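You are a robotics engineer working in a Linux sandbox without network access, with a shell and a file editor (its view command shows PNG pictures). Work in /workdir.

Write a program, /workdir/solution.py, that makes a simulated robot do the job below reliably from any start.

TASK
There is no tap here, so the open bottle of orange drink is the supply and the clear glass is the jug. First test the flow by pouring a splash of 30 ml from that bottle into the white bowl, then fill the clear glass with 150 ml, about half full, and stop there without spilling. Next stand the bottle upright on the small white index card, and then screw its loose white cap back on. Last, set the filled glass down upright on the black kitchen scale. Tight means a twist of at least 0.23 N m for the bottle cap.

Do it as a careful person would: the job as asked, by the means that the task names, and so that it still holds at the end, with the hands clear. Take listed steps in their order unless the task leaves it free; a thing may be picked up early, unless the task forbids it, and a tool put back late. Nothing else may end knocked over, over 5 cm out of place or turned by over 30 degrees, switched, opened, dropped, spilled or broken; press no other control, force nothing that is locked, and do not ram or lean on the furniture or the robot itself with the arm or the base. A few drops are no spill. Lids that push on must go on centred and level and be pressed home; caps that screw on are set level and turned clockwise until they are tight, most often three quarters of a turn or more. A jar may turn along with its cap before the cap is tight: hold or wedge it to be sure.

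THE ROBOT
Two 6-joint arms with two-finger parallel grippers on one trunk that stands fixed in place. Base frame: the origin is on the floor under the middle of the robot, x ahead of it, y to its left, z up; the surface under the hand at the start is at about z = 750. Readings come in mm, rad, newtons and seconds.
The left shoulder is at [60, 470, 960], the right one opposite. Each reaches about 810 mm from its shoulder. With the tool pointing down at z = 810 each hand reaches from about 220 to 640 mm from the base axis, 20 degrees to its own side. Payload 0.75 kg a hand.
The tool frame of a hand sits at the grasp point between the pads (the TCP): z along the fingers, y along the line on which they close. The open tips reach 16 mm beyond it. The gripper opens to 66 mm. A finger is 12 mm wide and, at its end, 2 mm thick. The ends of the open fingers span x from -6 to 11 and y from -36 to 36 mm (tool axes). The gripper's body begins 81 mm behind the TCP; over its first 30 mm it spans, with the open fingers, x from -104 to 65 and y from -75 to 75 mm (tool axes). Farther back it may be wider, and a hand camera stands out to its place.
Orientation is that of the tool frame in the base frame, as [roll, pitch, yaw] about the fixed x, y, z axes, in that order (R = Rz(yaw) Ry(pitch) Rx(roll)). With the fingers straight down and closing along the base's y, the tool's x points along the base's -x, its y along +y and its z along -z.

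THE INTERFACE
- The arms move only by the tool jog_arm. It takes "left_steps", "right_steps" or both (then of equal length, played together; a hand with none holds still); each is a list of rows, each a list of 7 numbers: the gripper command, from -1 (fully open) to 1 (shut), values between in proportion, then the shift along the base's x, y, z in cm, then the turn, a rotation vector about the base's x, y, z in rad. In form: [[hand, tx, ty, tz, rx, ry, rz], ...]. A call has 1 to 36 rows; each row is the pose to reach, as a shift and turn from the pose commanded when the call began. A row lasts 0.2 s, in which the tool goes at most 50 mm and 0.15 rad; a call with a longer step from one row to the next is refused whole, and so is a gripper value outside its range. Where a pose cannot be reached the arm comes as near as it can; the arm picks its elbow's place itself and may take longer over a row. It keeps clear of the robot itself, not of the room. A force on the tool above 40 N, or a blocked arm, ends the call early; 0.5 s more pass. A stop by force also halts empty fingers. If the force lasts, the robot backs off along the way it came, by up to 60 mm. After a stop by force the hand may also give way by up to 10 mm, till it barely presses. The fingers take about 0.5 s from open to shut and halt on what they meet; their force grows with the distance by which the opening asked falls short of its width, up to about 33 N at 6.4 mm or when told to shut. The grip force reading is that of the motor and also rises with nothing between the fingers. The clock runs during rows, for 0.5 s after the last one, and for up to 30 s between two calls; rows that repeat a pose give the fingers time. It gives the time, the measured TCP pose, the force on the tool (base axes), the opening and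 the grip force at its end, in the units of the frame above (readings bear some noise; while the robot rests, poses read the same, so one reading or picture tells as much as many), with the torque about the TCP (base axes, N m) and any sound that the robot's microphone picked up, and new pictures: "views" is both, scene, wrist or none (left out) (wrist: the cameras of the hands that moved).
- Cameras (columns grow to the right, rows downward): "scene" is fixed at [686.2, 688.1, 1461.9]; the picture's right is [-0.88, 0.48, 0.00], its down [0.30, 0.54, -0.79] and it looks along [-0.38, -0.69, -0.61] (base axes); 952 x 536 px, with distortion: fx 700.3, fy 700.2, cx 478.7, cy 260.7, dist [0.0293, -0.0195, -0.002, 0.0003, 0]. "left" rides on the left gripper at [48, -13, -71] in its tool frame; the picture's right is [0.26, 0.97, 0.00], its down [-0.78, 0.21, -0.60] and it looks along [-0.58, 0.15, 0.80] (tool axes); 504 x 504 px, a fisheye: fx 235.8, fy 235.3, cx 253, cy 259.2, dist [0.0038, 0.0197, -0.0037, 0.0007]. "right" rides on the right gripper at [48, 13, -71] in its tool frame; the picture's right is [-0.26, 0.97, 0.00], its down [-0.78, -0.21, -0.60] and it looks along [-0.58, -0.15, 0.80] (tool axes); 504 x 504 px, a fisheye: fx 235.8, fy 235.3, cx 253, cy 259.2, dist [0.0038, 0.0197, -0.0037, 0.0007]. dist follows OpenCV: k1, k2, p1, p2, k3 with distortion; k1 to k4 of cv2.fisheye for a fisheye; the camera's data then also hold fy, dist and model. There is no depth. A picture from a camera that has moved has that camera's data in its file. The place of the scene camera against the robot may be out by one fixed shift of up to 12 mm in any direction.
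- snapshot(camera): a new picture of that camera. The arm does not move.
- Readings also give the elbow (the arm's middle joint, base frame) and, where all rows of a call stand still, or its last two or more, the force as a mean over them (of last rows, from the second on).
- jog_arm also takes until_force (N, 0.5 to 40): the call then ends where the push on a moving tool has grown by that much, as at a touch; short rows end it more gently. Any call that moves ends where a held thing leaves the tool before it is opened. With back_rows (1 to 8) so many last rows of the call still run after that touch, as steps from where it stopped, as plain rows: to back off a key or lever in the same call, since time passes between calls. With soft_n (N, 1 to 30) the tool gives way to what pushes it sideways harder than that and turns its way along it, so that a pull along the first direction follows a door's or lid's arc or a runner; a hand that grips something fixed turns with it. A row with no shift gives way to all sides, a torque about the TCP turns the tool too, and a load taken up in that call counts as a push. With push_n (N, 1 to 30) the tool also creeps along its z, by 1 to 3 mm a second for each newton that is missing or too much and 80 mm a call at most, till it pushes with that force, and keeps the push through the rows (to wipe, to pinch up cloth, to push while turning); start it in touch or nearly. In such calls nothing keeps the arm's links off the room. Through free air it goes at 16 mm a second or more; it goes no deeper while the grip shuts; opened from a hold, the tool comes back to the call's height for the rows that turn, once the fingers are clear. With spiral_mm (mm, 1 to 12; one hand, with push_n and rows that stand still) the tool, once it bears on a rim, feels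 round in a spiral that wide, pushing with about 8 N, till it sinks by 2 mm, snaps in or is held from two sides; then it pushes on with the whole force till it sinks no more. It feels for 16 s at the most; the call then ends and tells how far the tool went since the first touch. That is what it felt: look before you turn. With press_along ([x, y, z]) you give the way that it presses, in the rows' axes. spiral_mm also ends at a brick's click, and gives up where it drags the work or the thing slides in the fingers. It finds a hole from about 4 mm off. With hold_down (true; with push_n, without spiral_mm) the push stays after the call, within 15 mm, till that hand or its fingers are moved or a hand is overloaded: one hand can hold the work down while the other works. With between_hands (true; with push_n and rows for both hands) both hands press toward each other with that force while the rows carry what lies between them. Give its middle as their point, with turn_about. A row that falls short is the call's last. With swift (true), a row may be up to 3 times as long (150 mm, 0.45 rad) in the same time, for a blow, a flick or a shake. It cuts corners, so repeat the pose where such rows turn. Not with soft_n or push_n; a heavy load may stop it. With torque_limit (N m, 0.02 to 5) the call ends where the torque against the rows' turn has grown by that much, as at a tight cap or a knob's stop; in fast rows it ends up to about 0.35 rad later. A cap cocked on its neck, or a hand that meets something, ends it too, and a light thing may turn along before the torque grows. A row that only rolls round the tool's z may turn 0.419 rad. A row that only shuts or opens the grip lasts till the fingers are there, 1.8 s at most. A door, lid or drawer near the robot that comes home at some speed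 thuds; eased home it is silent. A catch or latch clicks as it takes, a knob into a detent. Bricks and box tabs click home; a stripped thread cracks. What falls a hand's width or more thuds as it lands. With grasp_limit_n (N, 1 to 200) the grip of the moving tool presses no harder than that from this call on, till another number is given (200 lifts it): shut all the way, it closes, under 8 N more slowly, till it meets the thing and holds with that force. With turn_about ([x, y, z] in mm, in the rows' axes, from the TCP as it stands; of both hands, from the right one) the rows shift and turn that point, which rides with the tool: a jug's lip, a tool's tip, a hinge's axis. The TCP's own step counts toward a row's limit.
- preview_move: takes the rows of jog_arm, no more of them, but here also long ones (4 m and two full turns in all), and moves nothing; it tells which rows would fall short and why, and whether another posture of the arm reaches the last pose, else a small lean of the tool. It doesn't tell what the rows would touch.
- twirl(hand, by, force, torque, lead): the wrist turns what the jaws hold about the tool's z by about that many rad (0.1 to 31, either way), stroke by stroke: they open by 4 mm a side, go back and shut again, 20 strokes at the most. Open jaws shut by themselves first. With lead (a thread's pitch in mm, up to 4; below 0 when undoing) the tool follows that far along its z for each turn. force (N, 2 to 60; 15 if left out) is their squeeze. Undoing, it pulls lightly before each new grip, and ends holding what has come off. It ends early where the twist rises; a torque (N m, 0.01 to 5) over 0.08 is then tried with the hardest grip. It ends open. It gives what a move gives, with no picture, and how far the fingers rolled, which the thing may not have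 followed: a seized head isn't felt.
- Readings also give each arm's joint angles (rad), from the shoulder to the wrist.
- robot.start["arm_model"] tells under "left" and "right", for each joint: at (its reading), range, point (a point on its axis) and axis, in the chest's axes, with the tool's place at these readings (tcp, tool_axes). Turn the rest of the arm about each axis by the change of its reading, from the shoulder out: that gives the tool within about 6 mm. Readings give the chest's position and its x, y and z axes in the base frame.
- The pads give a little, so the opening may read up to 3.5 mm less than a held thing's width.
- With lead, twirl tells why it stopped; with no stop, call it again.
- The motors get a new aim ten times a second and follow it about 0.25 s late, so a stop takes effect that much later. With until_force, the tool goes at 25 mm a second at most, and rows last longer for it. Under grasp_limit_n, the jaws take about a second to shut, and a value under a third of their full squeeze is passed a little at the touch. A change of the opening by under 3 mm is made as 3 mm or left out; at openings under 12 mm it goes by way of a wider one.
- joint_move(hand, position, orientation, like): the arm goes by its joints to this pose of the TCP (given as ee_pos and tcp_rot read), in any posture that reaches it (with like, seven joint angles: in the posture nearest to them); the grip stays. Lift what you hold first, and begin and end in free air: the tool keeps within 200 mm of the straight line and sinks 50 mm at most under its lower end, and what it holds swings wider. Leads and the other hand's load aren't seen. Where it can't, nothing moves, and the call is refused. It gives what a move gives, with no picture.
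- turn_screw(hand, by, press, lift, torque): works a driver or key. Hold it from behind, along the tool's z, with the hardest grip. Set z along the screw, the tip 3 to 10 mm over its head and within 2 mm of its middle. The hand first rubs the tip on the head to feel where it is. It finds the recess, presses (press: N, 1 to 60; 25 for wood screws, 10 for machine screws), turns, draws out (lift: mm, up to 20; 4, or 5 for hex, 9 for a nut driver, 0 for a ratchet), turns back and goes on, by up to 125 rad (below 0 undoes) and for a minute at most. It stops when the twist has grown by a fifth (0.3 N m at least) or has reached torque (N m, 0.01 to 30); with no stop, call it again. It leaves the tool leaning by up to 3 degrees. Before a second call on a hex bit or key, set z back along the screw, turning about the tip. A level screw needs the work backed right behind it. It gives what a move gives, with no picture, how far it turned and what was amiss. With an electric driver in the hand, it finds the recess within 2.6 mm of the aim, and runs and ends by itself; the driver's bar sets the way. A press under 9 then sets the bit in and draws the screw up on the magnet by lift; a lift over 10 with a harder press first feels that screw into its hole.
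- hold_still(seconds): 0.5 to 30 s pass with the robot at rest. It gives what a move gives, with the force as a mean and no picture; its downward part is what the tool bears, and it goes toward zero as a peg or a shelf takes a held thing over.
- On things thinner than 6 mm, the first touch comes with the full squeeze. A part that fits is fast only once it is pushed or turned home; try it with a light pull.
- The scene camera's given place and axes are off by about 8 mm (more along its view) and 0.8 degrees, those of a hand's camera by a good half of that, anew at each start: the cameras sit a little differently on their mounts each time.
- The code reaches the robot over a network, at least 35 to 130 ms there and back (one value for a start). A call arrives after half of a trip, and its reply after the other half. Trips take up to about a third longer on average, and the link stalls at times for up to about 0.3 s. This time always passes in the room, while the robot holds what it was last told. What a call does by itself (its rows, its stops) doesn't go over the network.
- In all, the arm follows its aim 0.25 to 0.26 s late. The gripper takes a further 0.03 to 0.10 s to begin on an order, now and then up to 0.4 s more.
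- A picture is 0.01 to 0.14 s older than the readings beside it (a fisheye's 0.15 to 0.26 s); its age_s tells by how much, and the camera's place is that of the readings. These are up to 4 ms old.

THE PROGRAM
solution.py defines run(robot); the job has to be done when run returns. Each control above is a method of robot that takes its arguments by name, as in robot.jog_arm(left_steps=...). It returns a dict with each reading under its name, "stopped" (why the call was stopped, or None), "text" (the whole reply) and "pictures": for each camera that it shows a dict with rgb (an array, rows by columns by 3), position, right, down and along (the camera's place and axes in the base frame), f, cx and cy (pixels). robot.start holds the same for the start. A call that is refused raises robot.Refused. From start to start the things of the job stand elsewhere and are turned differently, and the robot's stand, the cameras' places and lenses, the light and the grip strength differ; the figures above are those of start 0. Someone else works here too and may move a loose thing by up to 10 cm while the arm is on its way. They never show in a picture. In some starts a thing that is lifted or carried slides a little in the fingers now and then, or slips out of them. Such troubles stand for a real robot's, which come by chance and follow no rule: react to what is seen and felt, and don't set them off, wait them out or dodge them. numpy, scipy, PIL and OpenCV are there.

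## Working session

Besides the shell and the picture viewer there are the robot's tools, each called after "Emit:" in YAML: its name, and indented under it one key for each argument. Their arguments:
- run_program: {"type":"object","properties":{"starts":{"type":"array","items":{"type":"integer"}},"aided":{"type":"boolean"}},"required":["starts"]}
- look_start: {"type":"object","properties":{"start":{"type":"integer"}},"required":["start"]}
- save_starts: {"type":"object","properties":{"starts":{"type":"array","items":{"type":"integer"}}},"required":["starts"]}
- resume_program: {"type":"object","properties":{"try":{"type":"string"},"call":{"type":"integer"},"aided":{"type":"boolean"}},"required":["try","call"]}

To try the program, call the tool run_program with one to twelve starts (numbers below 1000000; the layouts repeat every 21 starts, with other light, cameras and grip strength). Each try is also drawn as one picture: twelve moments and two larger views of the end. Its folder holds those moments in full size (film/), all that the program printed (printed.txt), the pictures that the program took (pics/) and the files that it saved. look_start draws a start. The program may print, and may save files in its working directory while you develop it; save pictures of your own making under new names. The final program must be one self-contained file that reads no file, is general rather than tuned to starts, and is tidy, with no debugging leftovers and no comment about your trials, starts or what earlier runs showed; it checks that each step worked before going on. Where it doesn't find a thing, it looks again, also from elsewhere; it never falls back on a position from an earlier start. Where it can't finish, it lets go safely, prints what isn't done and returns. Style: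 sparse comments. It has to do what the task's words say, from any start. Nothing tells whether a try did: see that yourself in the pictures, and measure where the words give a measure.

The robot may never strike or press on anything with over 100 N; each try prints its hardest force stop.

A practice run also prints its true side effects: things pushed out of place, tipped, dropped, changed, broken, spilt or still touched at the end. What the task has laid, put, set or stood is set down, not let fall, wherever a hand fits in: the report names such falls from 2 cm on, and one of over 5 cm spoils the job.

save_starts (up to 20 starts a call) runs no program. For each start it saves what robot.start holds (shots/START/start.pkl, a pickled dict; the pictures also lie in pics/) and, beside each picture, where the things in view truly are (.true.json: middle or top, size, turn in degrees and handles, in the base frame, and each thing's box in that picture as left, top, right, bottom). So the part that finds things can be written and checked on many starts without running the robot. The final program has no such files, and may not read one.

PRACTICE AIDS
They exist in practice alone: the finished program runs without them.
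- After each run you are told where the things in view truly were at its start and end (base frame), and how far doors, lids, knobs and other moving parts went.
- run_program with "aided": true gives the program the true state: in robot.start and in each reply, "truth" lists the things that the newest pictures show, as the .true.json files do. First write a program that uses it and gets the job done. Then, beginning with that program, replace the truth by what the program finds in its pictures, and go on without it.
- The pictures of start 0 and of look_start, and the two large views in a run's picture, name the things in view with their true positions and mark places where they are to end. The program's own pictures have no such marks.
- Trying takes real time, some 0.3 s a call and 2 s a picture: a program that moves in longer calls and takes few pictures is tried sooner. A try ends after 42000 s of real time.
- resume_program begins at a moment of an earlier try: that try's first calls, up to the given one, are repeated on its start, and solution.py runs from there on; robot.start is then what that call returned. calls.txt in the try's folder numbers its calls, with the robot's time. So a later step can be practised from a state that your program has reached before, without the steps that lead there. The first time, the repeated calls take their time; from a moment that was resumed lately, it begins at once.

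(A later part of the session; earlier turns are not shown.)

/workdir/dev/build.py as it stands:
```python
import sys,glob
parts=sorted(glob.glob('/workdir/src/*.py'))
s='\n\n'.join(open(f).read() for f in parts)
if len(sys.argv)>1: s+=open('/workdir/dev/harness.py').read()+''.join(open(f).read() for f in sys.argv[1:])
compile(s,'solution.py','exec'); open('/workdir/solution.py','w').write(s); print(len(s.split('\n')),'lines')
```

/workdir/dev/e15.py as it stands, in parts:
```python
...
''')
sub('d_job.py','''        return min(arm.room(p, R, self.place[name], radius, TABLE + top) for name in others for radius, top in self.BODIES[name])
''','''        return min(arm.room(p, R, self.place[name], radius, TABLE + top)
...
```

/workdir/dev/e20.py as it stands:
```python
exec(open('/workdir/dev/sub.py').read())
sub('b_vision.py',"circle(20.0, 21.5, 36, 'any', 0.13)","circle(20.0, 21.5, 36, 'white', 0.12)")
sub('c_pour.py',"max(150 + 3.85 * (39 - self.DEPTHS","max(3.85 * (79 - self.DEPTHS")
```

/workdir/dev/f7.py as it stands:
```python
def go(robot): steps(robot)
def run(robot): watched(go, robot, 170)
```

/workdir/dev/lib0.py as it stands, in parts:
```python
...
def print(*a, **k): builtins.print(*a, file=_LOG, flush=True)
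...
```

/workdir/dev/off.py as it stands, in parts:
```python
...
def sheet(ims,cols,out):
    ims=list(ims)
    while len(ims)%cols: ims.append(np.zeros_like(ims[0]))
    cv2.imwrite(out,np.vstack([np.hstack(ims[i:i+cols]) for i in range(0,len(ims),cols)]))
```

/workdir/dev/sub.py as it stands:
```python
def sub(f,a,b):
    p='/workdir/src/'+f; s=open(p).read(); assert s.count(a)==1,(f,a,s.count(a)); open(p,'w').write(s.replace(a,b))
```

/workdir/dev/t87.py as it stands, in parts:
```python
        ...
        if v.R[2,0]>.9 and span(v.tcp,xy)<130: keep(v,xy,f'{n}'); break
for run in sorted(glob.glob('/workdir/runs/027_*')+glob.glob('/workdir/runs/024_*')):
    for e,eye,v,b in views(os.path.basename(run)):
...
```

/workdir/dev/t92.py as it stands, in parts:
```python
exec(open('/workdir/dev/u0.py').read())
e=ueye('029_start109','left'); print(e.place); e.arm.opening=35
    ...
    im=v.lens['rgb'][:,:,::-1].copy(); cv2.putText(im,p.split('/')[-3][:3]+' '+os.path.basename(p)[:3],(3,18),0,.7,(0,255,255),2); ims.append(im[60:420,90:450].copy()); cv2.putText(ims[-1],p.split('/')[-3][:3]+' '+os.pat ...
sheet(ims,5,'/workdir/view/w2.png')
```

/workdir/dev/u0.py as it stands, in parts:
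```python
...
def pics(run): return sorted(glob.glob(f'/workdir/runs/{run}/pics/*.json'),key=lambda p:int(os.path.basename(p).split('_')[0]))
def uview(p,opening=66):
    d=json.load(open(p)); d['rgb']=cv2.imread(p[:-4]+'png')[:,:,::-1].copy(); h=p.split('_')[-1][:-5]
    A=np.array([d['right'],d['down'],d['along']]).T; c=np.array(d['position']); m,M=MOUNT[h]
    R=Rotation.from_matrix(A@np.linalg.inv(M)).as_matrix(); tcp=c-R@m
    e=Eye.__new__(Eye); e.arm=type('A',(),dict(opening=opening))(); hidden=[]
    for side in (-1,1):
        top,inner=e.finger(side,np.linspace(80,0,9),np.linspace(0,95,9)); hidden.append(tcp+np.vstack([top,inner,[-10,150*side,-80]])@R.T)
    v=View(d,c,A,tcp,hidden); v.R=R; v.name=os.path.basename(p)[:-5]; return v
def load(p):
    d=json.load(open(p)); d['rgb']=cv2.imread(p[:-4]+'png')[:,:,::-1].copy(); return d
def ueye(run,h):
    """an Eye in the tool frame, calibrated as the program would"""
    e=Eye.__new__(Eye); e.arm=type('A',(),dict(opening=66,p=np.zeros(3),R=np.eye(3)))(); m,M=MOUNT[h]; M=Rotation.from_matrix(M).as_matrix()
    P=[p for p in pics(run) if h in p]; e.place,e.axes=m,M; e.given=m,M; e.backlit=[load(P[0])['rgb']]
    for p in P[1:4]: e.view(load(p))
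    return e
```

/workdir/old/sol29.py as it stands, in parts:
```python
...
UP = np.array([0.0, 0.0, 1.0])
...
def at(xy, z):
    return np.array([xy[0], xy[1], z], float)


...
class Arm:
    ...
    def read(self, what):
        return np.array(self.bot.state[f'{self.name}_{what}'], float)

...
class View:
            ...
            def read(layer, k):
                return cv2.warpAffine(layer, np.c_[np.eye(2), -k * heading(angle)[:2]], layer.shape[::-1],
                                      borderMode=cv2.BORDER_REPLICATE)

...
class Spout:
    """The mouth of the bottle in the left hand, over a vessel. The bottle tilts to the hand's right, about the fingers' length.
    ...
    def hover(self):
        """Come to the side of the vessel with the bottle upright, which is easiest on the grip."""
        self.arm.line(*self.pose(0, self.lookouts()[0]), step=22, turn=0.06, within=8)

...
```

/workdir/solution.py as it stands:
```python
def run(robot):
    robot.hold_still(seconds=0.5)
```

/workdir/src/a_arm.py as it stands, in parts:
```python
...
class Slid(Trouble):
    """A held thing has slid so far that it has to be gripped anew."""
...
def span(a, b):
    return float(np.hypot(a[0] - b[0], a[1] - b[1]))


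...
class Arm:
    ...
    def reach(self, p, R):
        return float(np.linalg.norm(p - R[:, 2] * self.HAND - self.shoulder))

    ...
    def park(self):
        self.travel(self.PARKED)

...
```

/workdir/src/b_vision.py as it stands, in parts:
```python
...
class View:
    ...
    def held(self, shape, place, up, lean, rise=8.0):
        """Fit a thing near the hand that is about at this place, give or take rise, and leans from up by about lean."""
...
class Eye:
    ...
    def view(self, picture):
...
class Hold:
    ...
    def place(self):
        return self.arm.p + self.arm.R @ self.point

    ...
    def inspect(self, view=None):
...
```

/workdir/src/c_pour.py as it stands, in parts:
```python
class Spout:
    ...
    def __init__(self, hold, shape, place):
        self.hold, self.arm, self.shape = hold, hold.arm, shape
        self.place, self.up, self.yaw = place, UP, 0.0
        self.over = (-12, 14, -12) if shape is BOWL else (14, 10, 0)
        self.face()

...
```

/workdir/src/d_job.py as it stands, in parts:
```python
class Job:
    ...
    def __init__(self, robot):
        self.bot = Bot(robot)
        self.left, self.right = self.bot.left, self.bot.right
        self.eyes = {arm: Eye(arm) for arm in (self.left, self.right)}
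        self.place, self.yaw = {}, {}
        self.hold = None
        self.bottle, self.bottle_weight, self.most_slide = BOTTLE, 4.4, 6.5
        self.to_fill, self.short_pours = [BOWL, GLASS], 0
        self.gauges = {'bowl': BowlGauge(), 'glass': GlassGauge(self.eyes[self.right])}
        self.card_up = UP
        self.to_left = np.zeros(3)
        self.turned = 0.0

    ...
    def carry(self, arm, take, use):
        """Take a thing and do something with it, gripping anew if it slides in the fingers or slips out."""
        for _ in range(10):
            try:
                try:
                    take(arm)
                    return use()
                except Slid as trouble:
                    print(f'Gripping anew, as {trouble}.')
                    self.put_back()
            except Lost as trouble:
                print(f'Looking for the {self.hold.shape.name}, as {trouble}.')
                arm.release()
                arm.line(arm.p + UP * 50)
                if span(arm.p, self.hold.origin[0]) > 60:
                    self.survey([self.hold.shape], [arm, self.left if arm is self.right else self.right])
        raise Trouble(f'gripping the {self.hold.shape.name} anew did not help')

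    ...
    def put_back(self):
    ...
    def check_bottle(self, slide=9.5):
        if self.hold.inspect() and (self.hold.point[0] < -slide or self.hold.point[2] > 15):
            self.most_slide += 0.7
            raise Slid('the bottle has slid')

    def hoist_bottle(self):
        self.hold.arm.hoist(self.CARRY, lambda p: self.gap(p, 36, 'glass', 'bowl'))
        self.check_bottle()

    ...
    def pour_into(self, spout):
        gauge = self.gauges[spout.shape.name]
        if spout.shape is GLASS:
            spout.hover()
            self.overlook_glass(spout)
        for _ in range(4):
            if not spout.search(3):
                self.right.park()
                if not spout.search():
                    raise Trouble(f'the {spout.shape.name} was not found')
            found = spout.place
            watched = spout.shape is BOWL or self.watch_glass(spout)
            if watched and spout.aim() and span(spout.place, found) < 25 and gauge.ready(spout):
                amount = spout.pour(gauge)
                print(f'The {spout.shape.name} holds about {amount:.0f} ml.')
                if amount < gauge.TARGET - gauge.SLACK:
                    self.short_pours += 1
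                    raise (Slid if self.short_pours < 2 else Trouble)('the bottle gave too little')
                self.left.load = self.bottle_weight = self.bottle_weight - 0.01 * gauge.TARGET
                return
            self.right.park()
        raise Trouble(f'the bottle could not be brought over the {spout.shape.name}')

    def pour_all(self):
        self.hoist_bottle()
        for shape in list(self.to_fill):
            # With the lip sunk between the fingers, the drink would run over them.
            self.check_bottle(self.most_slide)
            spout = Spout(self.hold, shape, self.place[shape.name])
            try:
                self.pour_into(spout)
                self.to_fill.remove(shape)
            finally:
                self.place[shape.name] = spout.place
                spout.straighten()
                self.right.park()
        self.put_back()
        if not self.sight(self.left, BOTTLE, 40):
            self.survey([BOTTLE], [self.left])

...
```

Emit:
resume_program:
  try: "029_start109"
  call: 43
  aided: true

```text
start 109: the program ran to its end; ended at 78 s after 1 calls; force stops 2, the hardest at 40 N; side effects: none; picture: runs/034_start109/film.png
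truly, at the start (base frame, mm): sports drink bottle middle [561.0, -68.0, 852.0], turned 3.0 degrees; cereal bowl middle [474.0, 212.0, 784.0], turned -2.0 degrees; tumbler middle [552.0, 79.0, 796.0], turned -87.0 degrees; index card middle [545.0, -216.0, 751.0], turned 93.0 degrees; kitchen scale middle [365.0, 20.0, 759.0], turned -90.0 degrees; bottle cap middle [430.0, -140.0, 757.0], turned -90.0 degrees; kitchen scale tare button middle [279.0, -35.0, 769.0], slid to -0.0 (shut 0.0, open 2.0)
truly, at the end (base frame, mm): sports drink bottle middle [466.0, 421.0, 852.0], turned 27.0 degrees; cereal bowl middle [474.0, 212.0, 784.0], turned -2.0 degrees; tumbler middle [552.0, 79.0, 796.0], turned -87.0 degrees; index card middle [545.0, -216.0, 751.0], turned 93.0 degrees; kitchen scale middle [365.0, 20.0, 759.0], turned -90.0 degrees; shaker lid middle [677.0, 235.0, 831.0], turned -52.0 degrees; pepper dial middle [676.0, 236.0, 830.0], turned to 90.0 degrees (shut 0.0, open 90.0); bottle cap middle [430.0, -140.0, 757.0], turned -90.0 degrees; pepper shaker middle [677.0, 235.0, 791.0], turned -52.0 degrees; shaker lid middle [706.0, 198.0, 831.0], turned -70.0 degrees; salt dial middle [707.0, 198.0, 830.0], turned to 0.0 degrees (shut 0.0, open 90.0); paracord middle [630.0, 153.0, 753.0]; paracord offcut middle [566.0, 526.0, 752.0]; salt shaker middle [706.0, 198.0, 791.0], turned -70.0 degrees; kitchen scale tare button middle [279.0, -35.0, 769.0], slid to -0.0 (shut 0.0, open 2.0); paracord middle [653.0, -315.0, 753.0]
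truly, parts that move: kitchen scale tare button slides from 0 (shut) to 2 (open) mm: -0 at the start, -0 to -0 on the way, -0 at the end; pepper dial turns from 0 (shut) to 90 (open) degrees: 90 at the start, 90 to 90 on the way, 90 at the end; salt dial turns from 0 (shut) to 90 (open) degrees: 0 at the start, 0 to 0 on the way, 0 at the end; left sunglasses arm turns from 0 (shut) to 82 (open) degrees: -0 at the start, -0 to -0 on the way, -0 at the end; right sunglasses arm turns from 0 (shut) to 90 (open) degrees: 0 at the start, 0 to 0 on the way, 0 at the end; spark wheel turns from 0 (shut) to 360 (open) degrees: 0 at the start, 0 to 0 on the way, 0 at the end
```

```bash
cd /workdir; cp old/sol29.py solution.py; cat > dev/t93.py <<'EOF'
exec(open('/workdir/dev/u0.py').read())
for run in sys.argv[1:]:
    P=pics(run); print(run,' '.join(os.path.basename(p)[:-5].replace('_left','L').replace('_right','R') for p in P))
EOF
python3 dev/t93.py 029_start109 029_start106
```

```text
029_start109 000L 000_scene 000R 006L 010L 014L 019L 023L 025L 038L 039L 051R 054R 059L 062L 064L 067L 073L 077L 079L 083L 091L 093L 095L 097L 101L 104L 105L 110L 112L 114L 116L 117L 118L 120L 121L 124L 125L 127L 128L 130L 131L 133L 134L 136L 137L 139L 140L 142L 143L 145L 146L 148L 149L 152L 153L 155L 156L 158L 159L 161L 162L 164L 165L 166L 167L 168L 169L 170L 171L 172L 173L 174L 175L 176L 177L 178L 179L 180L 182L 183L 187L 188L 207L 209L 212L 216L 218L 221L 222L 230L 232R 242R 245L 250R 252R 253R 254R 256R 257R 259R 260R 262R 263R 265R 266R 268R 269R 271R 272R 274R 275R 277R 278R 280R 281R 283R 284R 285R 286R 287R 288R 289R 290R 291R 292R 295R 296R 301L 315L 319L 322R 326R 346R 350R
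029_start106 000L 000_scene 000R 006L 010L 012L 015L 018L 021L 028L 029L 034L 036L 038L 041L 042L 043L 045L 046L 048L 049L 051L 052L 054L 055L 057L 058L 061L 062L 064L 065L 067L 068L 070L 071L 073L 074L 076L 077L 080L 081L 083L 084L 086L 087L 088L 089L 090L 091L 092L 093L 094L 095L 096L 097L 098L 099L 100L 101L 103L 104L 105L 106L 107L 110L 111L 115L 116L 136L 142L 144L 150L 153L 160L 161L 162L 182L 185L 188L 191L 193L 205L 206L 207L 226L 232L 234L 237L 239L 250L 251L 260L 262R 270R 274L 276R 278R 279R 280R 282R 283R 285R 286R 288R 289R 291R 292R 294R 295R 297R 298R 300R 301R 302R 303R 304R 305R 306R 307R 308R 309R 310R 312R 313R 315R 317R 318R 319R 320R 321R 322R 324R 325R 330L 343L 348L 350R 355R 359R 361R 364R 368R 370R 372R 385R 389R 391R 396R 405L 410L 414L 417L 421R 424R 426R 440R 445R 447R 462R 467R 470R 480R 490R 498R 510R 523R 524R 529L 531L 535L 538L 542L 544L 551L 565L
```

```bash
cd /workdir; cat > dev/t94.py <<'EOF'
exec(open('/workdir/dev/u0.py').read())
ims=[]
for spec in sys.argv[1:]:
    run,ns=spec.split(':'); ns=[int(n) for n in ns.split(',')]
    for p in pics(run):
        if int(os.path.basename(p).split('_')[0]) in ns:
            im=cv2.resize(cv2.imread(p[:-4]+'png'),(400,400),interpolation=cv2.INTER_AREA); cv2.putText(im,run.split('start')[-1]+' '+os.path.basename(p)[:5],(3,18),0,.6,(0,255,255),2); ims.append(im)
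sheet(ims,5,'/workdir/view/w2.png')
EOF
python3 dev/t94.py 029_start109:170,183,245,254,266,272,278,284,290,296 029_start106:274,279,286,292,298,304,310,318,325,538
```

```text
(no output)
```

View /workdir/view/w2.png

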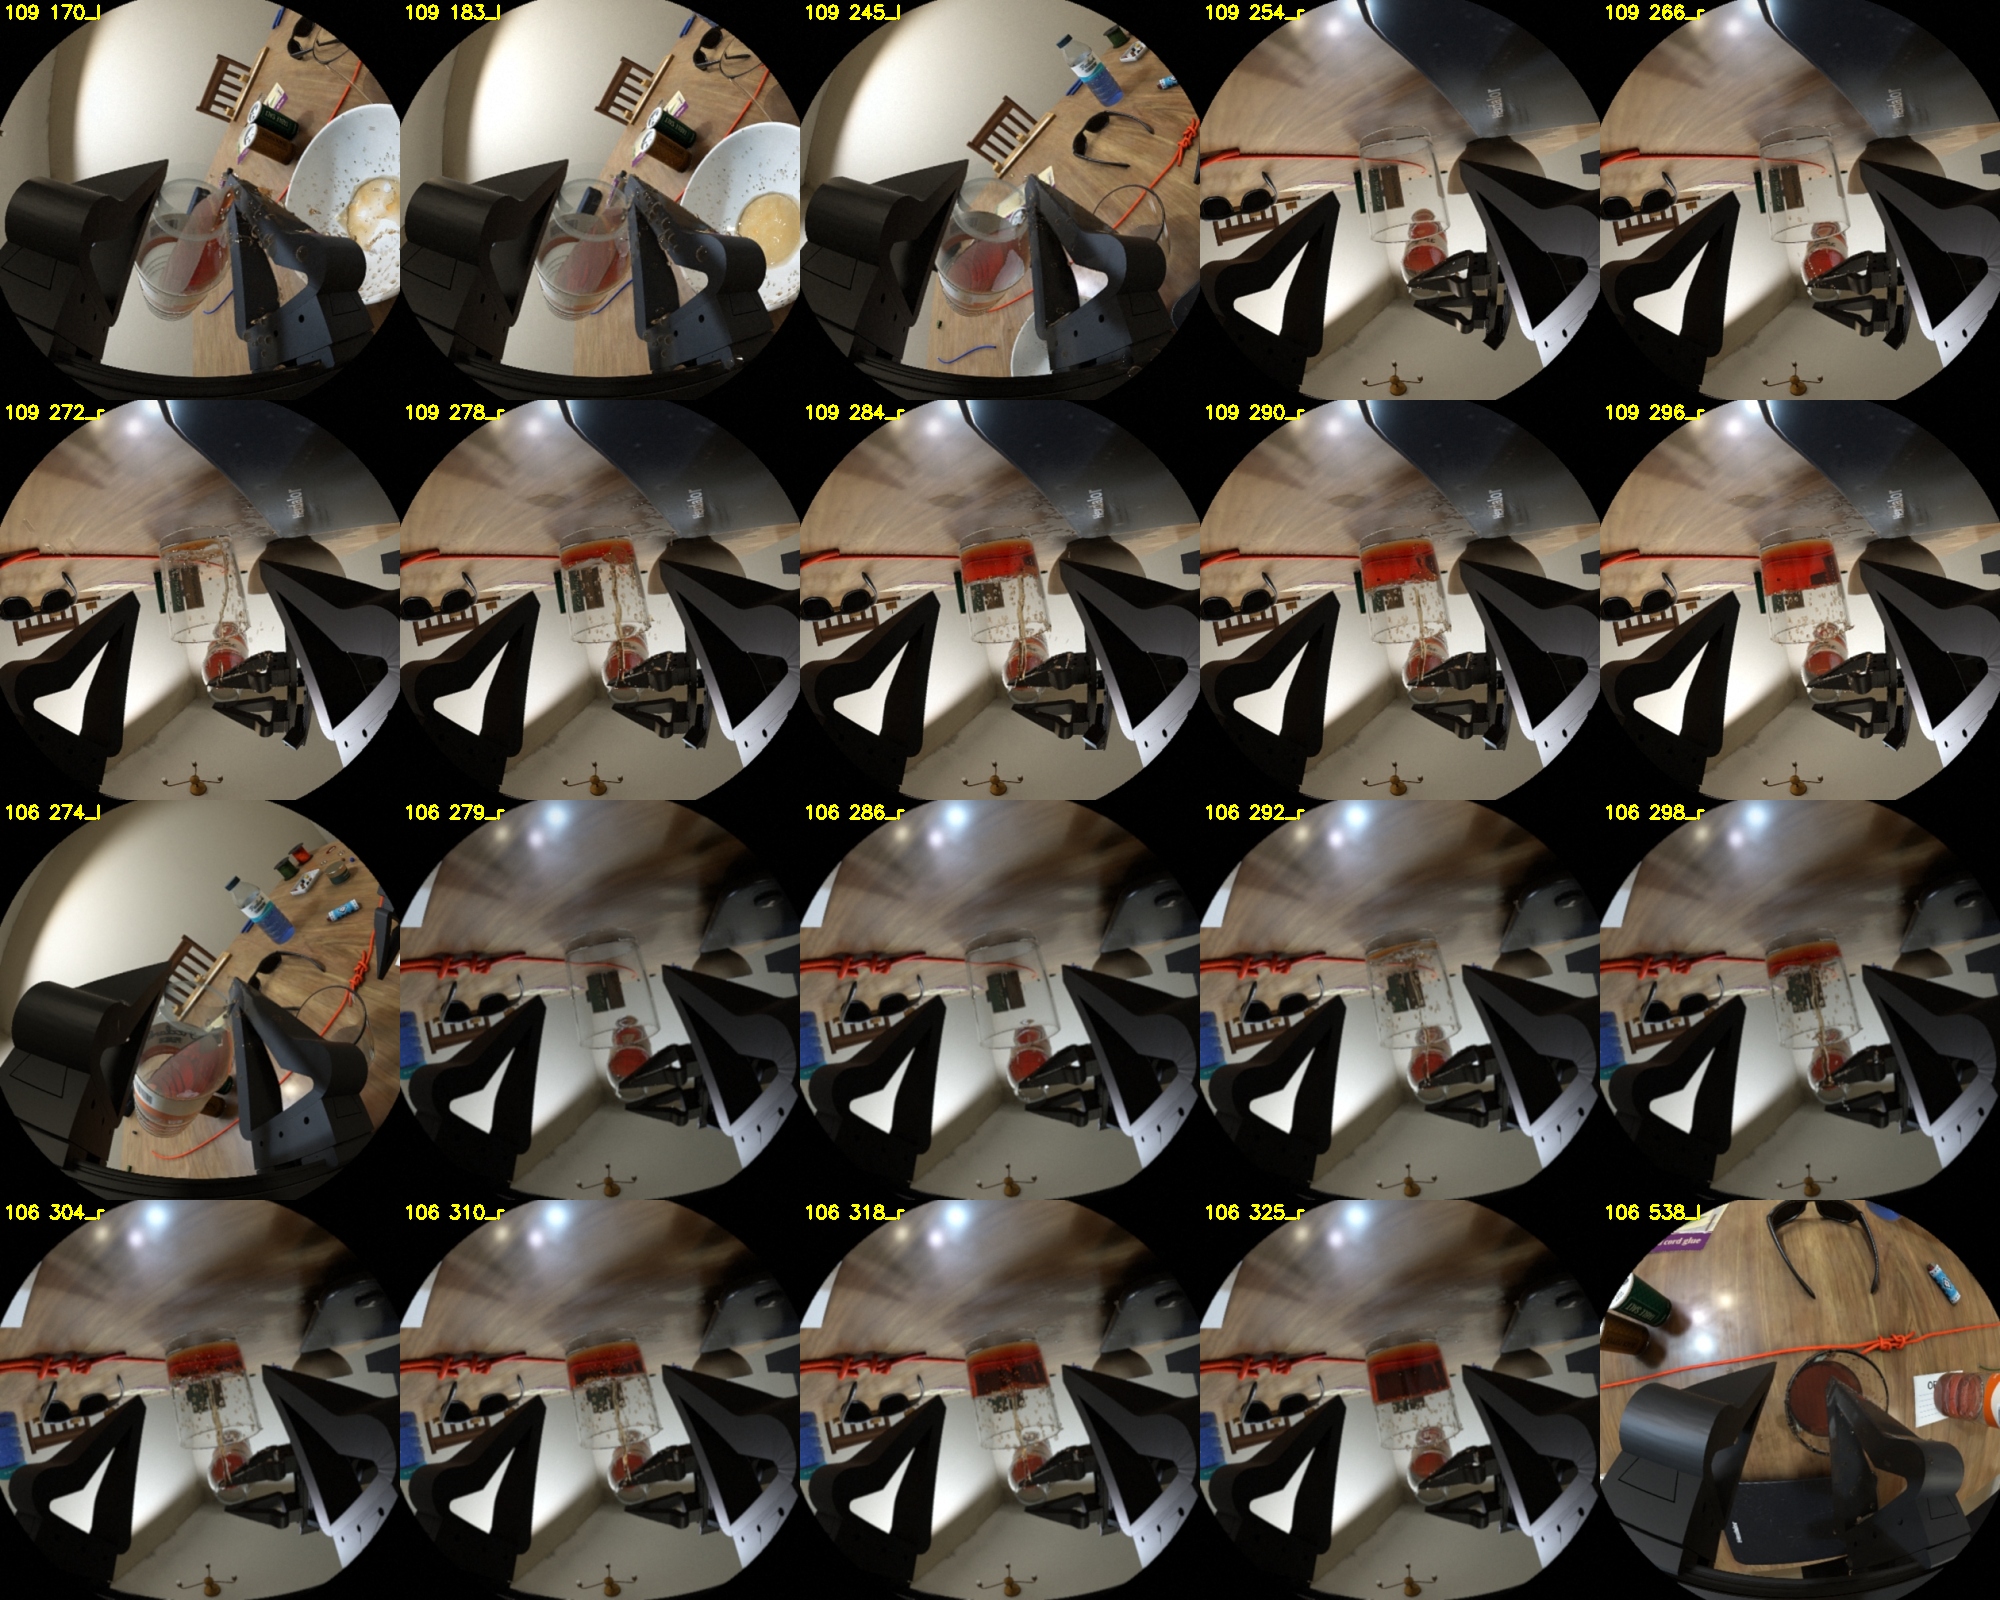

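```bash
cd /workdir; cat > dev/t95.py <<'EOF'
exec(open('/workdir/dev/u0.py').read())
ims=[]
for run in sorted(glob.glob('/workdir/runs/029_*'))+sorted(glob.glob('/workdir/runs/027_*')):
    run=run.split('/')[-1]; P=pics(run); best=[];cur=[]
    for p in P:
        if 'right' in p: cur.append(p)
        elif 'left' in p: cur=[]
        if len(cur)>len(best) and np.ptp([json.load(open(q))['position'] for q in cur[-min(len(cur),15):]],axis=0).max()<2: best=list(cur)
    if len(best)<15: continue
    p=best[int(len(best)*.6)]
    im=cv2.imread(p[:-4]+'png')[::-1,::-1][100:370,135:365]; im=cv2.resize(im,None,fx=1.4,fy=1.4,interpolation=cv2.INTER_CUBIC)
    cv2.putText(im,run.split('start')[-1]+' '+os.path.basename(p)[:3],(3,18),0,.6,(0,255,255),2); ims.append(im)
sheet(ims,6,'/workdir/view/w2.png')
EOF
python3 dev/t95.py
```

```text
(no output)
```

View /workdir/view/w2.png

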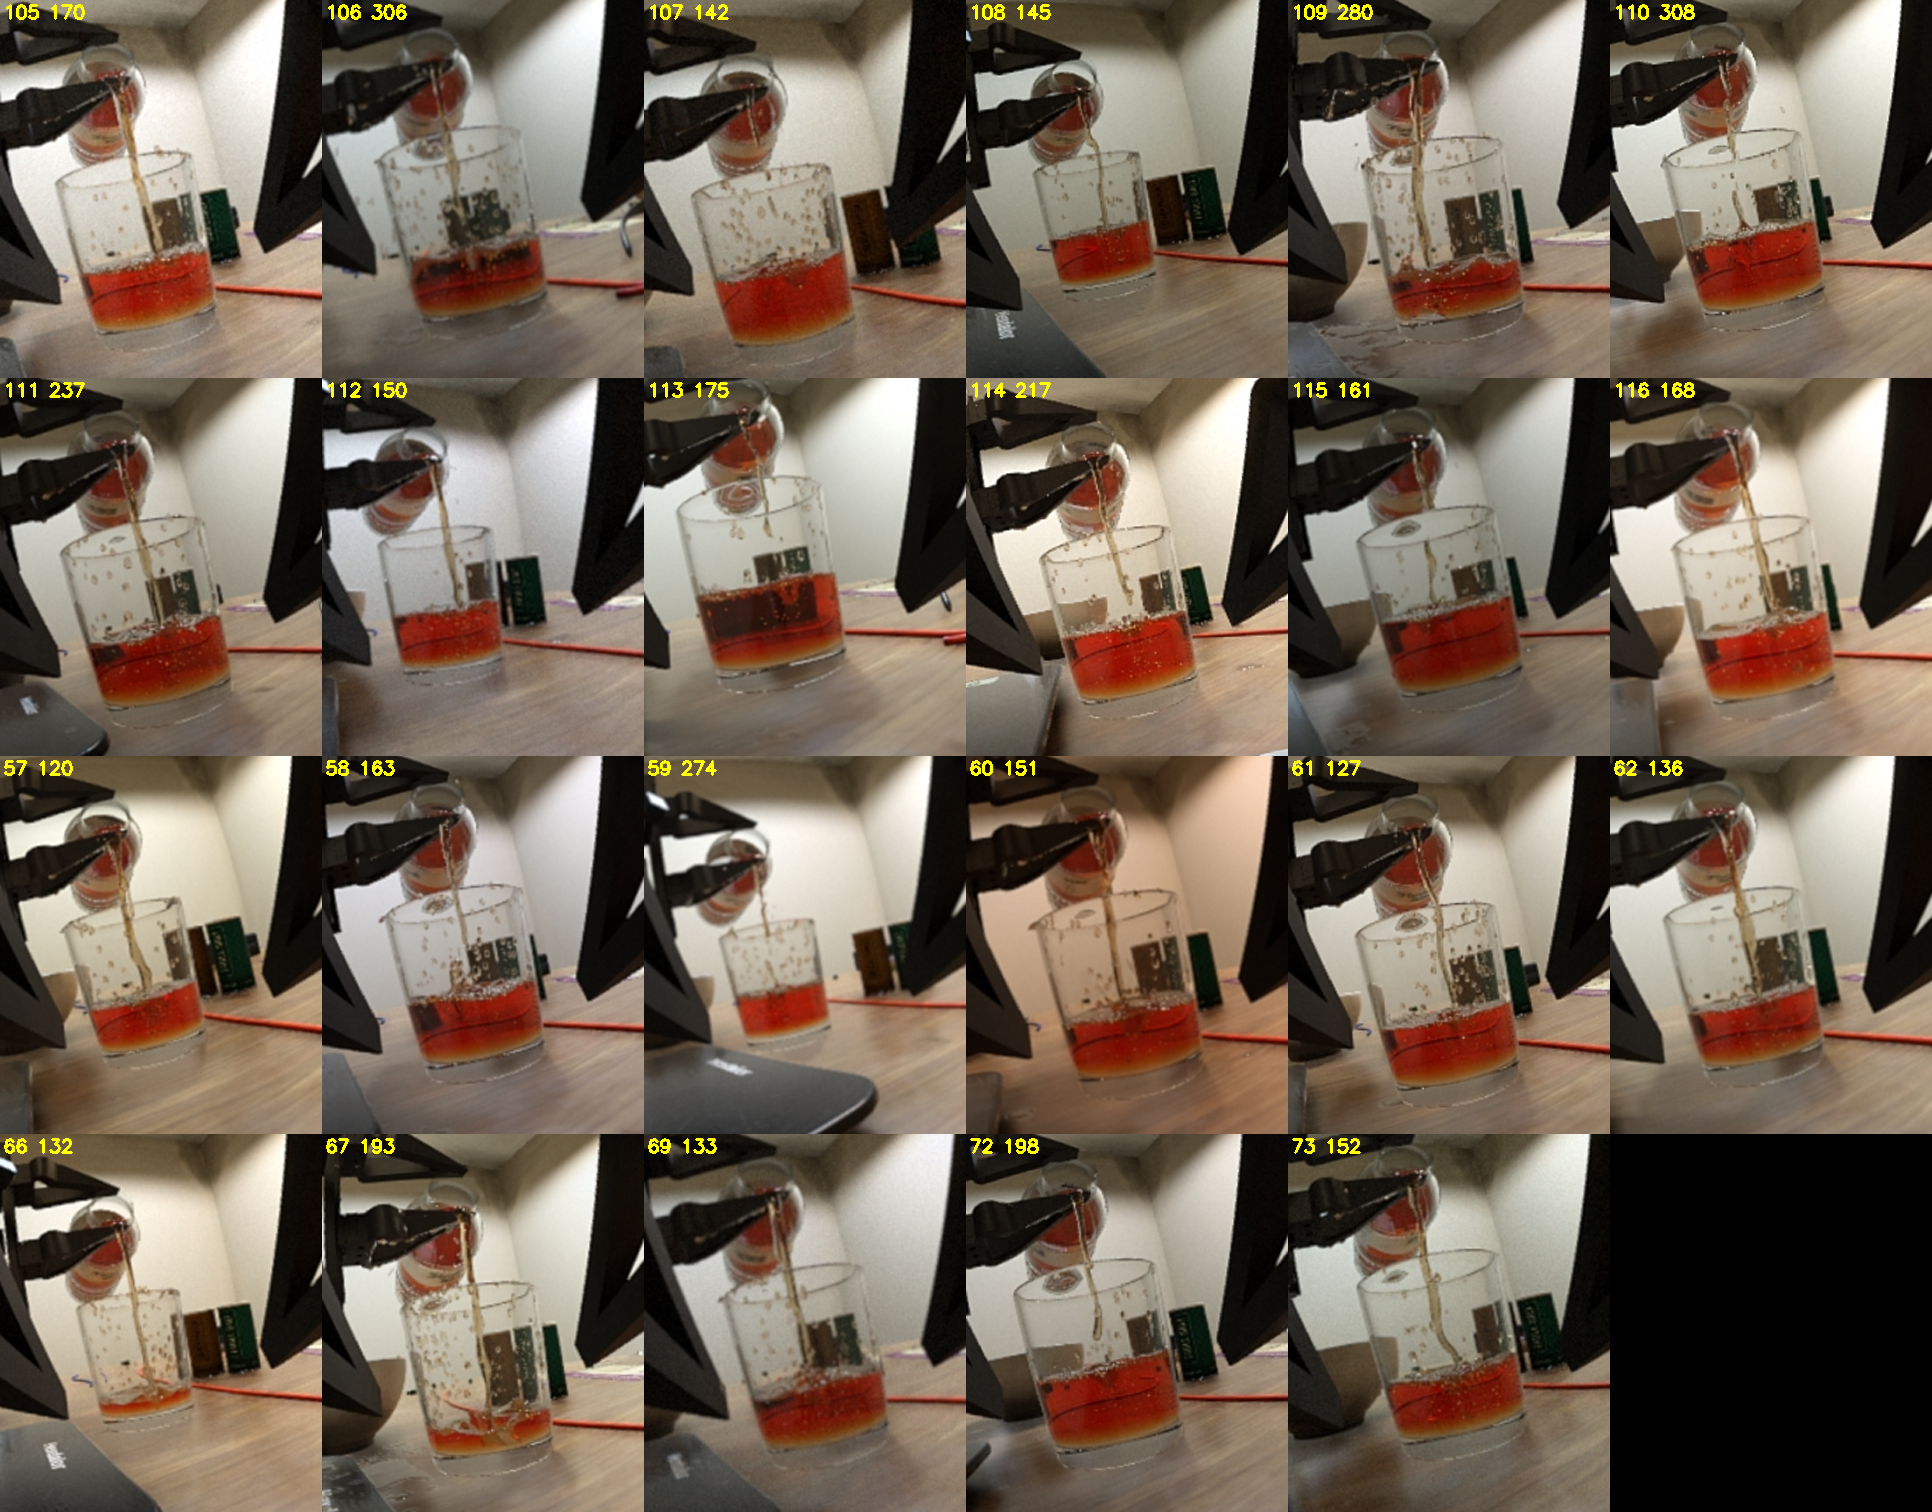

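```bash
cd /workdir; for r in runs/027_*; do echo -n "${r##*start}: "; grep -E "held pour bottle|TROUBLE" $r/log.txt | sed -E 's/.*bottle ([0-9.]+) at \[ *([-0-9.]+) +[-0-9.]+ +([-0-9.]+) *\].*/(\2,\3)/; s/TROUBLE ([A-Za-z]+).*/\1/' | tr '\n' ' '; echo; done
cat > dev/t96.py <<'EOF'
exec(open('/workdir/dev/u0.py').read())
for run,ns in (('029_start109',[101,104,105,110,187,188,218,221,222,230]),('029_start106',[28,29,115,116,160,161,162,205,206,207,250,251,260])):
    e=ueye(run,'left'); e.arm.opening=35; out=[]
    for p in pics(run):
        if int(os.path.basename(p).split('_')[0]) in ns:
            s=e.view(load(p)).held(BOTTLE,np.array([-5,0,8.]),np.array([1,0,-.06]),0.08); out.append(f"{os.path.basename(p)[:3]}:{s.score:.2f}({s.place[0]:.1f},{s.place[2]:.1f},{np.degrees(s.up[1]):.0f})")
    print(run,*out)
EOF
python3 dev/t96.py; cat runs/029_start106/printed.txt
```

```text
57: (-4.6,7.3) (-4.,6.9) 
58: (-3.6,8.6) (-4.7,8.6) Trouble 
59: (-5.4,4.7) (-5.7,4.2) Slid (-3.8,9.9) 
60: (-4.3,9.) (-4.5,9.2) 
61: (-4.3,10.3) (-4.8,10.2) 
62: (-3.2,9.2) (-5.,10.9) 
64: Slid Slid Slid (-7.7,8.4) Lost Trouble 
66: (-2.9,9.3) (-4.7,10.8) 
67: (-4.2,8.) (-5.3,6.3) Lost 
69: (-3.2,10.2) (-5.4,11.1) 
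72: (-4.9,9.8) (-4.1,9.3) 
73: (-4.5,9.9) (-4.9,10.1) 
029_start109 101:0.73(-6.1,5.1,1) 104:0.73(-6.7,5.8,2) 105:0.73(-5.4,4.0,2) 110:0.59(-7.4,5.1,-0) 187:0.65(-7.1,3.7,-1) 188:0.67(-7.1,3.7,-1) 218:0.73(-5.8,4.9,0) 221:0.72(-6.2,5.3,2) 222:0.76(-6.5,5.6,2) 230:0.49(-4.5,2.6,-2)
029_start106 028:0.72(-4.5,9.0,-0) 029:0.72(-4.3,8.8,-0) 115:0.76(-7.6,7.9,-5) 116:0.76(-7.7,7.9,-5) 160:0.74(-6.1,7.7,-1) 161:0.77(-7.2,9.0,-0) 162:0.77(-6.5,7.9,-0) 205:0.78(-9.4,8.7,-1) 206:0.76(-9.5,9.1,-1) 207:0.77(-8.6,8.0,-1) 250:0.76(-5.5,10.4,-0) 251:0.76(-5.4,10.3,-1) 260:0.48(1.4,5.2,-1)
The bowl holds about 31 ml.
Gripping anew, as the bottle has slid.
Gripping anew, as the bottle has slid.
Gripping anew, as the bottle has slid.
The glass holds about 154 ml.
Done.
```

```bash
cd /workdir; cat > dev/e21.py <<'EOF'
exec(open('/workdir/dev/sub.py').read())
sub('c_pour.py',"else (14, 10, 0)","else (22, 10, 0)")
sub('d_job.py','''        if self.hold.inspect() and (self.hold.point[0] < -slide or self.hold.point[2] > 15):
            self.most_slide += 0.7
            raise Slid('the bottle has slid')
''','''        """The fingers widen toward the hand, so the lip sinks between them sooner where the neck lies deeper."""
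        if self.hold.inspect():
            height, _, depth = self.hold.point
            sunk = 0.2 * (9 - depth) - height
            if sunk > slide or depth > 15:
                self.most_slide += 0.7 * (sunk < self.most_slide + 2)
                raise Slid('the bottle has slid')
''')
sub('d_job.py','''        for _ in range(10):
            try:
                try:''','''        for _ in range(14):
            try:
                try:''')
sub('d_job.py','''        self.hold = None
''','''        self.hold = self.first_hold = None
''')
sub('d_job.py','''    def pour_all(self):
        self.hoist_bottle()
''','''    def pour_all(self):
        self.first_hold = self.first_hold or self.hold
        self.hoist_bottle()
''')
sub('d_job.py','''                self.right.park()
        self.put_back()
''','''                self.right.park()
        # A bottle that slipped out and was taken up elsewhere has to come back within the right hand's reach.
        if span(self.hold.origin[0], self.right.shoulder) > 720:
            self.hold.origin, self.hold.up = self.first_hold.origin, self.first_hold.up
        self.put_back()
''')
EOF
python3 dev/e21.py && python3 dev/build.py dev/log.py dev/f7.py && (cd tmp && time python3 ../dev/fake.py $(seq 0 20) | grep -v holds | cut -c1-160 | head -50); python3 dev/build.py
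```

```text
1780 lines
[26, 155] wet s 28 0 503 turn 4.77 pour:4gl
[27, 156] wet s 28 1 509 turn 4.76 pour:4gl
  !! pour stand 224 129 ['steps', 'pour', 'pour_all', 'pour_into', 'search', 'sweep', '_c3', '_j']
[26, 154] wet s 26 2 489 turn 4.76 pour:5gl
[26, 150] wet s 26 3 477 turn 4.76 pour:10gl seat_cap:9hands
[27, 150] wet s 27 4 533 turn 4.76 pour:6gl
[25, 155] wet s 26 5 489 turn 4.76 pour:4gl
[26, 155] wet s 27 6 501 turn 4.76 pour:4gl
[26, 154] wet s 27 7 478 turn 4.75 pour:5gl seat_cap:7hands tighten_:12hands
[29, 148] wet s 28 8 510 turn 4.76 pour:6gl
[28, 155] wet s 29 9 539 turn 4.76 pour:4gl seat_cap:12hands
[27, 155] wet s 28 10 484 turn 4.76 pour:5gl seat_cap:9hands
[27, 155] wet s 28 11 532 turn 4.76 pour:4gl seat_cap:10hands
[27, 153] wet s 28 12 533 turn 4.76 pour:4gl
[26, 149] wet s 26 13 475 turn 4.76 pour:10gl
[26, 155] wet s 26 14 496 turn 4.76 pour:5gl
[26, 154] wet s 27 15 468 turn 4.76 pour:5gl seat_cap:10hands
[28, 154] wet s 28 16 477 turn 4.76 pour:4gl
[28, 153] wet s 28 17 484 turn 4.76 pour:4gl seat_cap:9hands
[27, 149] wet s 27 18 468 turn 4.76 pour:7gl
  !! pour right range [ 1.08  0.49  0.76 -0.    1.91  1.07] 0.0 582 ['steps', 'pour', 'park', 'travel', 'draw_in', 'stretch', 'swing', 'take_over', '_c3', 'join
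[25, 150] wet s 25 19 471 turn 4.76 pour:10gl
[26, 155] wet s 26 20 533 turn 4.76 pour:4gl
1649 lines
real	0m24.517s
user	0m24.620s
sys	0m0.087s
```

```bash
cd /workdir; tail -22 dev/fake.py | cut -c1-220; cat > dev/f13.py <<'EOF'
_srch = Spout.search; _DROPPED = set()
def _dropping(self, *a):
    if id(F) not in _DROPPED:
        _DROPPED.add(id(F)); _KEEP.append(F); self.hover(); F.att.pop('left'); F.w['left'] = 0.; F.top['bottle'] = at(F.top['bowl'] + [-10, 170, 0], 937); F.ax['bottle'] = UP
    return _srch(self, *a)
_KEEP = []; Spout.search = _dropping
EOF
python3 dev/build.py dev/log.py dev/f7.py dev/f13.py && (cd tmp && python3 ../dev/fake.py 0 4 9 12 17 | grep -v holds | cut -c1-200 | head -30); python3 dev/build.py; awk 'length>128' solution.py; python3 -m pyflakes solution.py 2>/dev/null; diff old/sol29.py solution.py
```

```text
    def jog_arm(s,**a):
        for h in s.q:
            p0,R0=s.cmd[h]
            for r in a.get(h+'_steps',[]):
                s.grip(h,r[0]); last=s.cmd[h][1]; s.cmd[h]=p0+10*np.array(r[1:4]),rot(r[4:])@R0; s.to(h,*s.cmd[h]); s.t+=.2
                if TAG[0]=='tighten_cap' and h in s.att: s.turn-=rotvec(s.cmd[h][1]@last.T)[2]
        s.t+=.5; return s.rep()
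    def snapshot(s,camera): return s.rep()
    def hold_still(s,seconds): s.t+=seconds; return s.rep()
class FV:
    def hide(s,*a): return s
    def whiteness(s,*a): return 200
    def find(s,shape,*a): k='bottle' if shape.name=='neck' else shape.name; return Seen(F.top[k].copy(),F.ax[k].copy(),F.yaw[k],.95,F.top[k].copy())
    refine=polish=held=find
Eye.look=lambda s:FV()
import os
if os.path.exists('/workdir/dev/fakepour.py'): exec(open('/workdir/dev/fakepour.py').read())
for n in map(int,sys.argv[1:]):
    F=Fake(n); TRUTH.clear(); _truth(F.start)
    try: go(F)
    except Exception as x: print('EXC',repr(x)[:90],[f.name for f in traceback.extract_tb(x.__traceback__)][-3:])
    print(n,round(F.t),'turn %.2f'%F.turn,*[f'{k[:8]}:{v[0]}{v[1]}' for k,v in F.worst.items() if v[0]<14])
1786 lines
Looking for the bottle, as the left hand lost what it held.
[28, 155] wet s 28 0 539 turn 4.77 pour:4gl
Looking for the bottle, as the left hand lost what it held.
[27, 156] wet s 28 4 566 turn 4.76 pour:3gl
Looking for the bottle, as the left hand lost what it held.
[28, 155] wet s 29 9 570 turn 4.76 pour:3gl seat_cap:12hands
Looking for the bottle, as the left hand lost what it held.
[29, 154] wet s 28 12 565 turn 4.76 pour:4gl
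Looking for the bottle, as the left hand lost what it held.
[29, 149] wet s 28 17 517 turn 4.76 pour:7gl seat_cap:9hands
1649 lines
463c463
< CAPPED = BOTTLE._replace(outline=lambda away: [circle(20.0, 21.5, 36, 'any', 0.13), *bottle_outline(away)[1:]])
---
> CAPPED = BOTTLE._replace(outline=lambda away: [circle(20.0, 21.5, 36, 'white', 0.12), *bottle_outline(away)[1:]])
772c772
<         self.over = (-12, 14, -12) if shape is BOWL else (14, 10, 0)
---
>         self.over = (-12, 14, -12) if shape is BOWL else (22, 10, 0)
978c978
<         return max(150 + 3.85 * (39 - self.DEPTHS[np.argmax(redness > (clear + full) / 2)]), self.LEAST)
---
>         return max(3.85 * (79 - self.DEPTHS[np.argmax(redness > (clear + full) / 2)]), self.LEAST)
997c997
<         self.hold = None
---
>         self.hold = self.first_hold = None
1111c1111
<         for _ in range(10):
---
>         for _ in range(14):
1173,1175c1173,1179
<         if self.hold.inspect() and (self.hold.point[0] < -slide or self.hold.point[2] > 15):
<             self.most_slide += 0.7
<             raise Slid('the bottle has slid')
---
>         """The fingers widen toward the hand, so the lip sinks between them sooner where the neck lies deeper."""
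>         if self.hold.inspect():
>             height, _, depth = self.hold.point
>             sunk = 0.2 * (9 - depth) - height
>             if sunk > slide or depth > 15:
>                 self.most_slide += 0.7 * (sunk < self.most_slide + 2)
>                 raise Slid('the bottle has slid')
1238a1243
>         self.first_hold = self.first_hold or self.hold
1250a1256,1258
>         # A bottle that slipped out and was taken up elsewhere has to come back within the right hand's reach.
>         if span(self.hold.origin[0], self.right.shoulder) > 720:
>             self.hold.origin, self.hold.up = self.first_hold.origin, self.first_hold.up
```

```bash
cd /workdir; cp solution.py old/sol35.py; rm -rf old/src_35; cp -r src old/src_35; grep -c "harness" solution.py
```

```text
0
```

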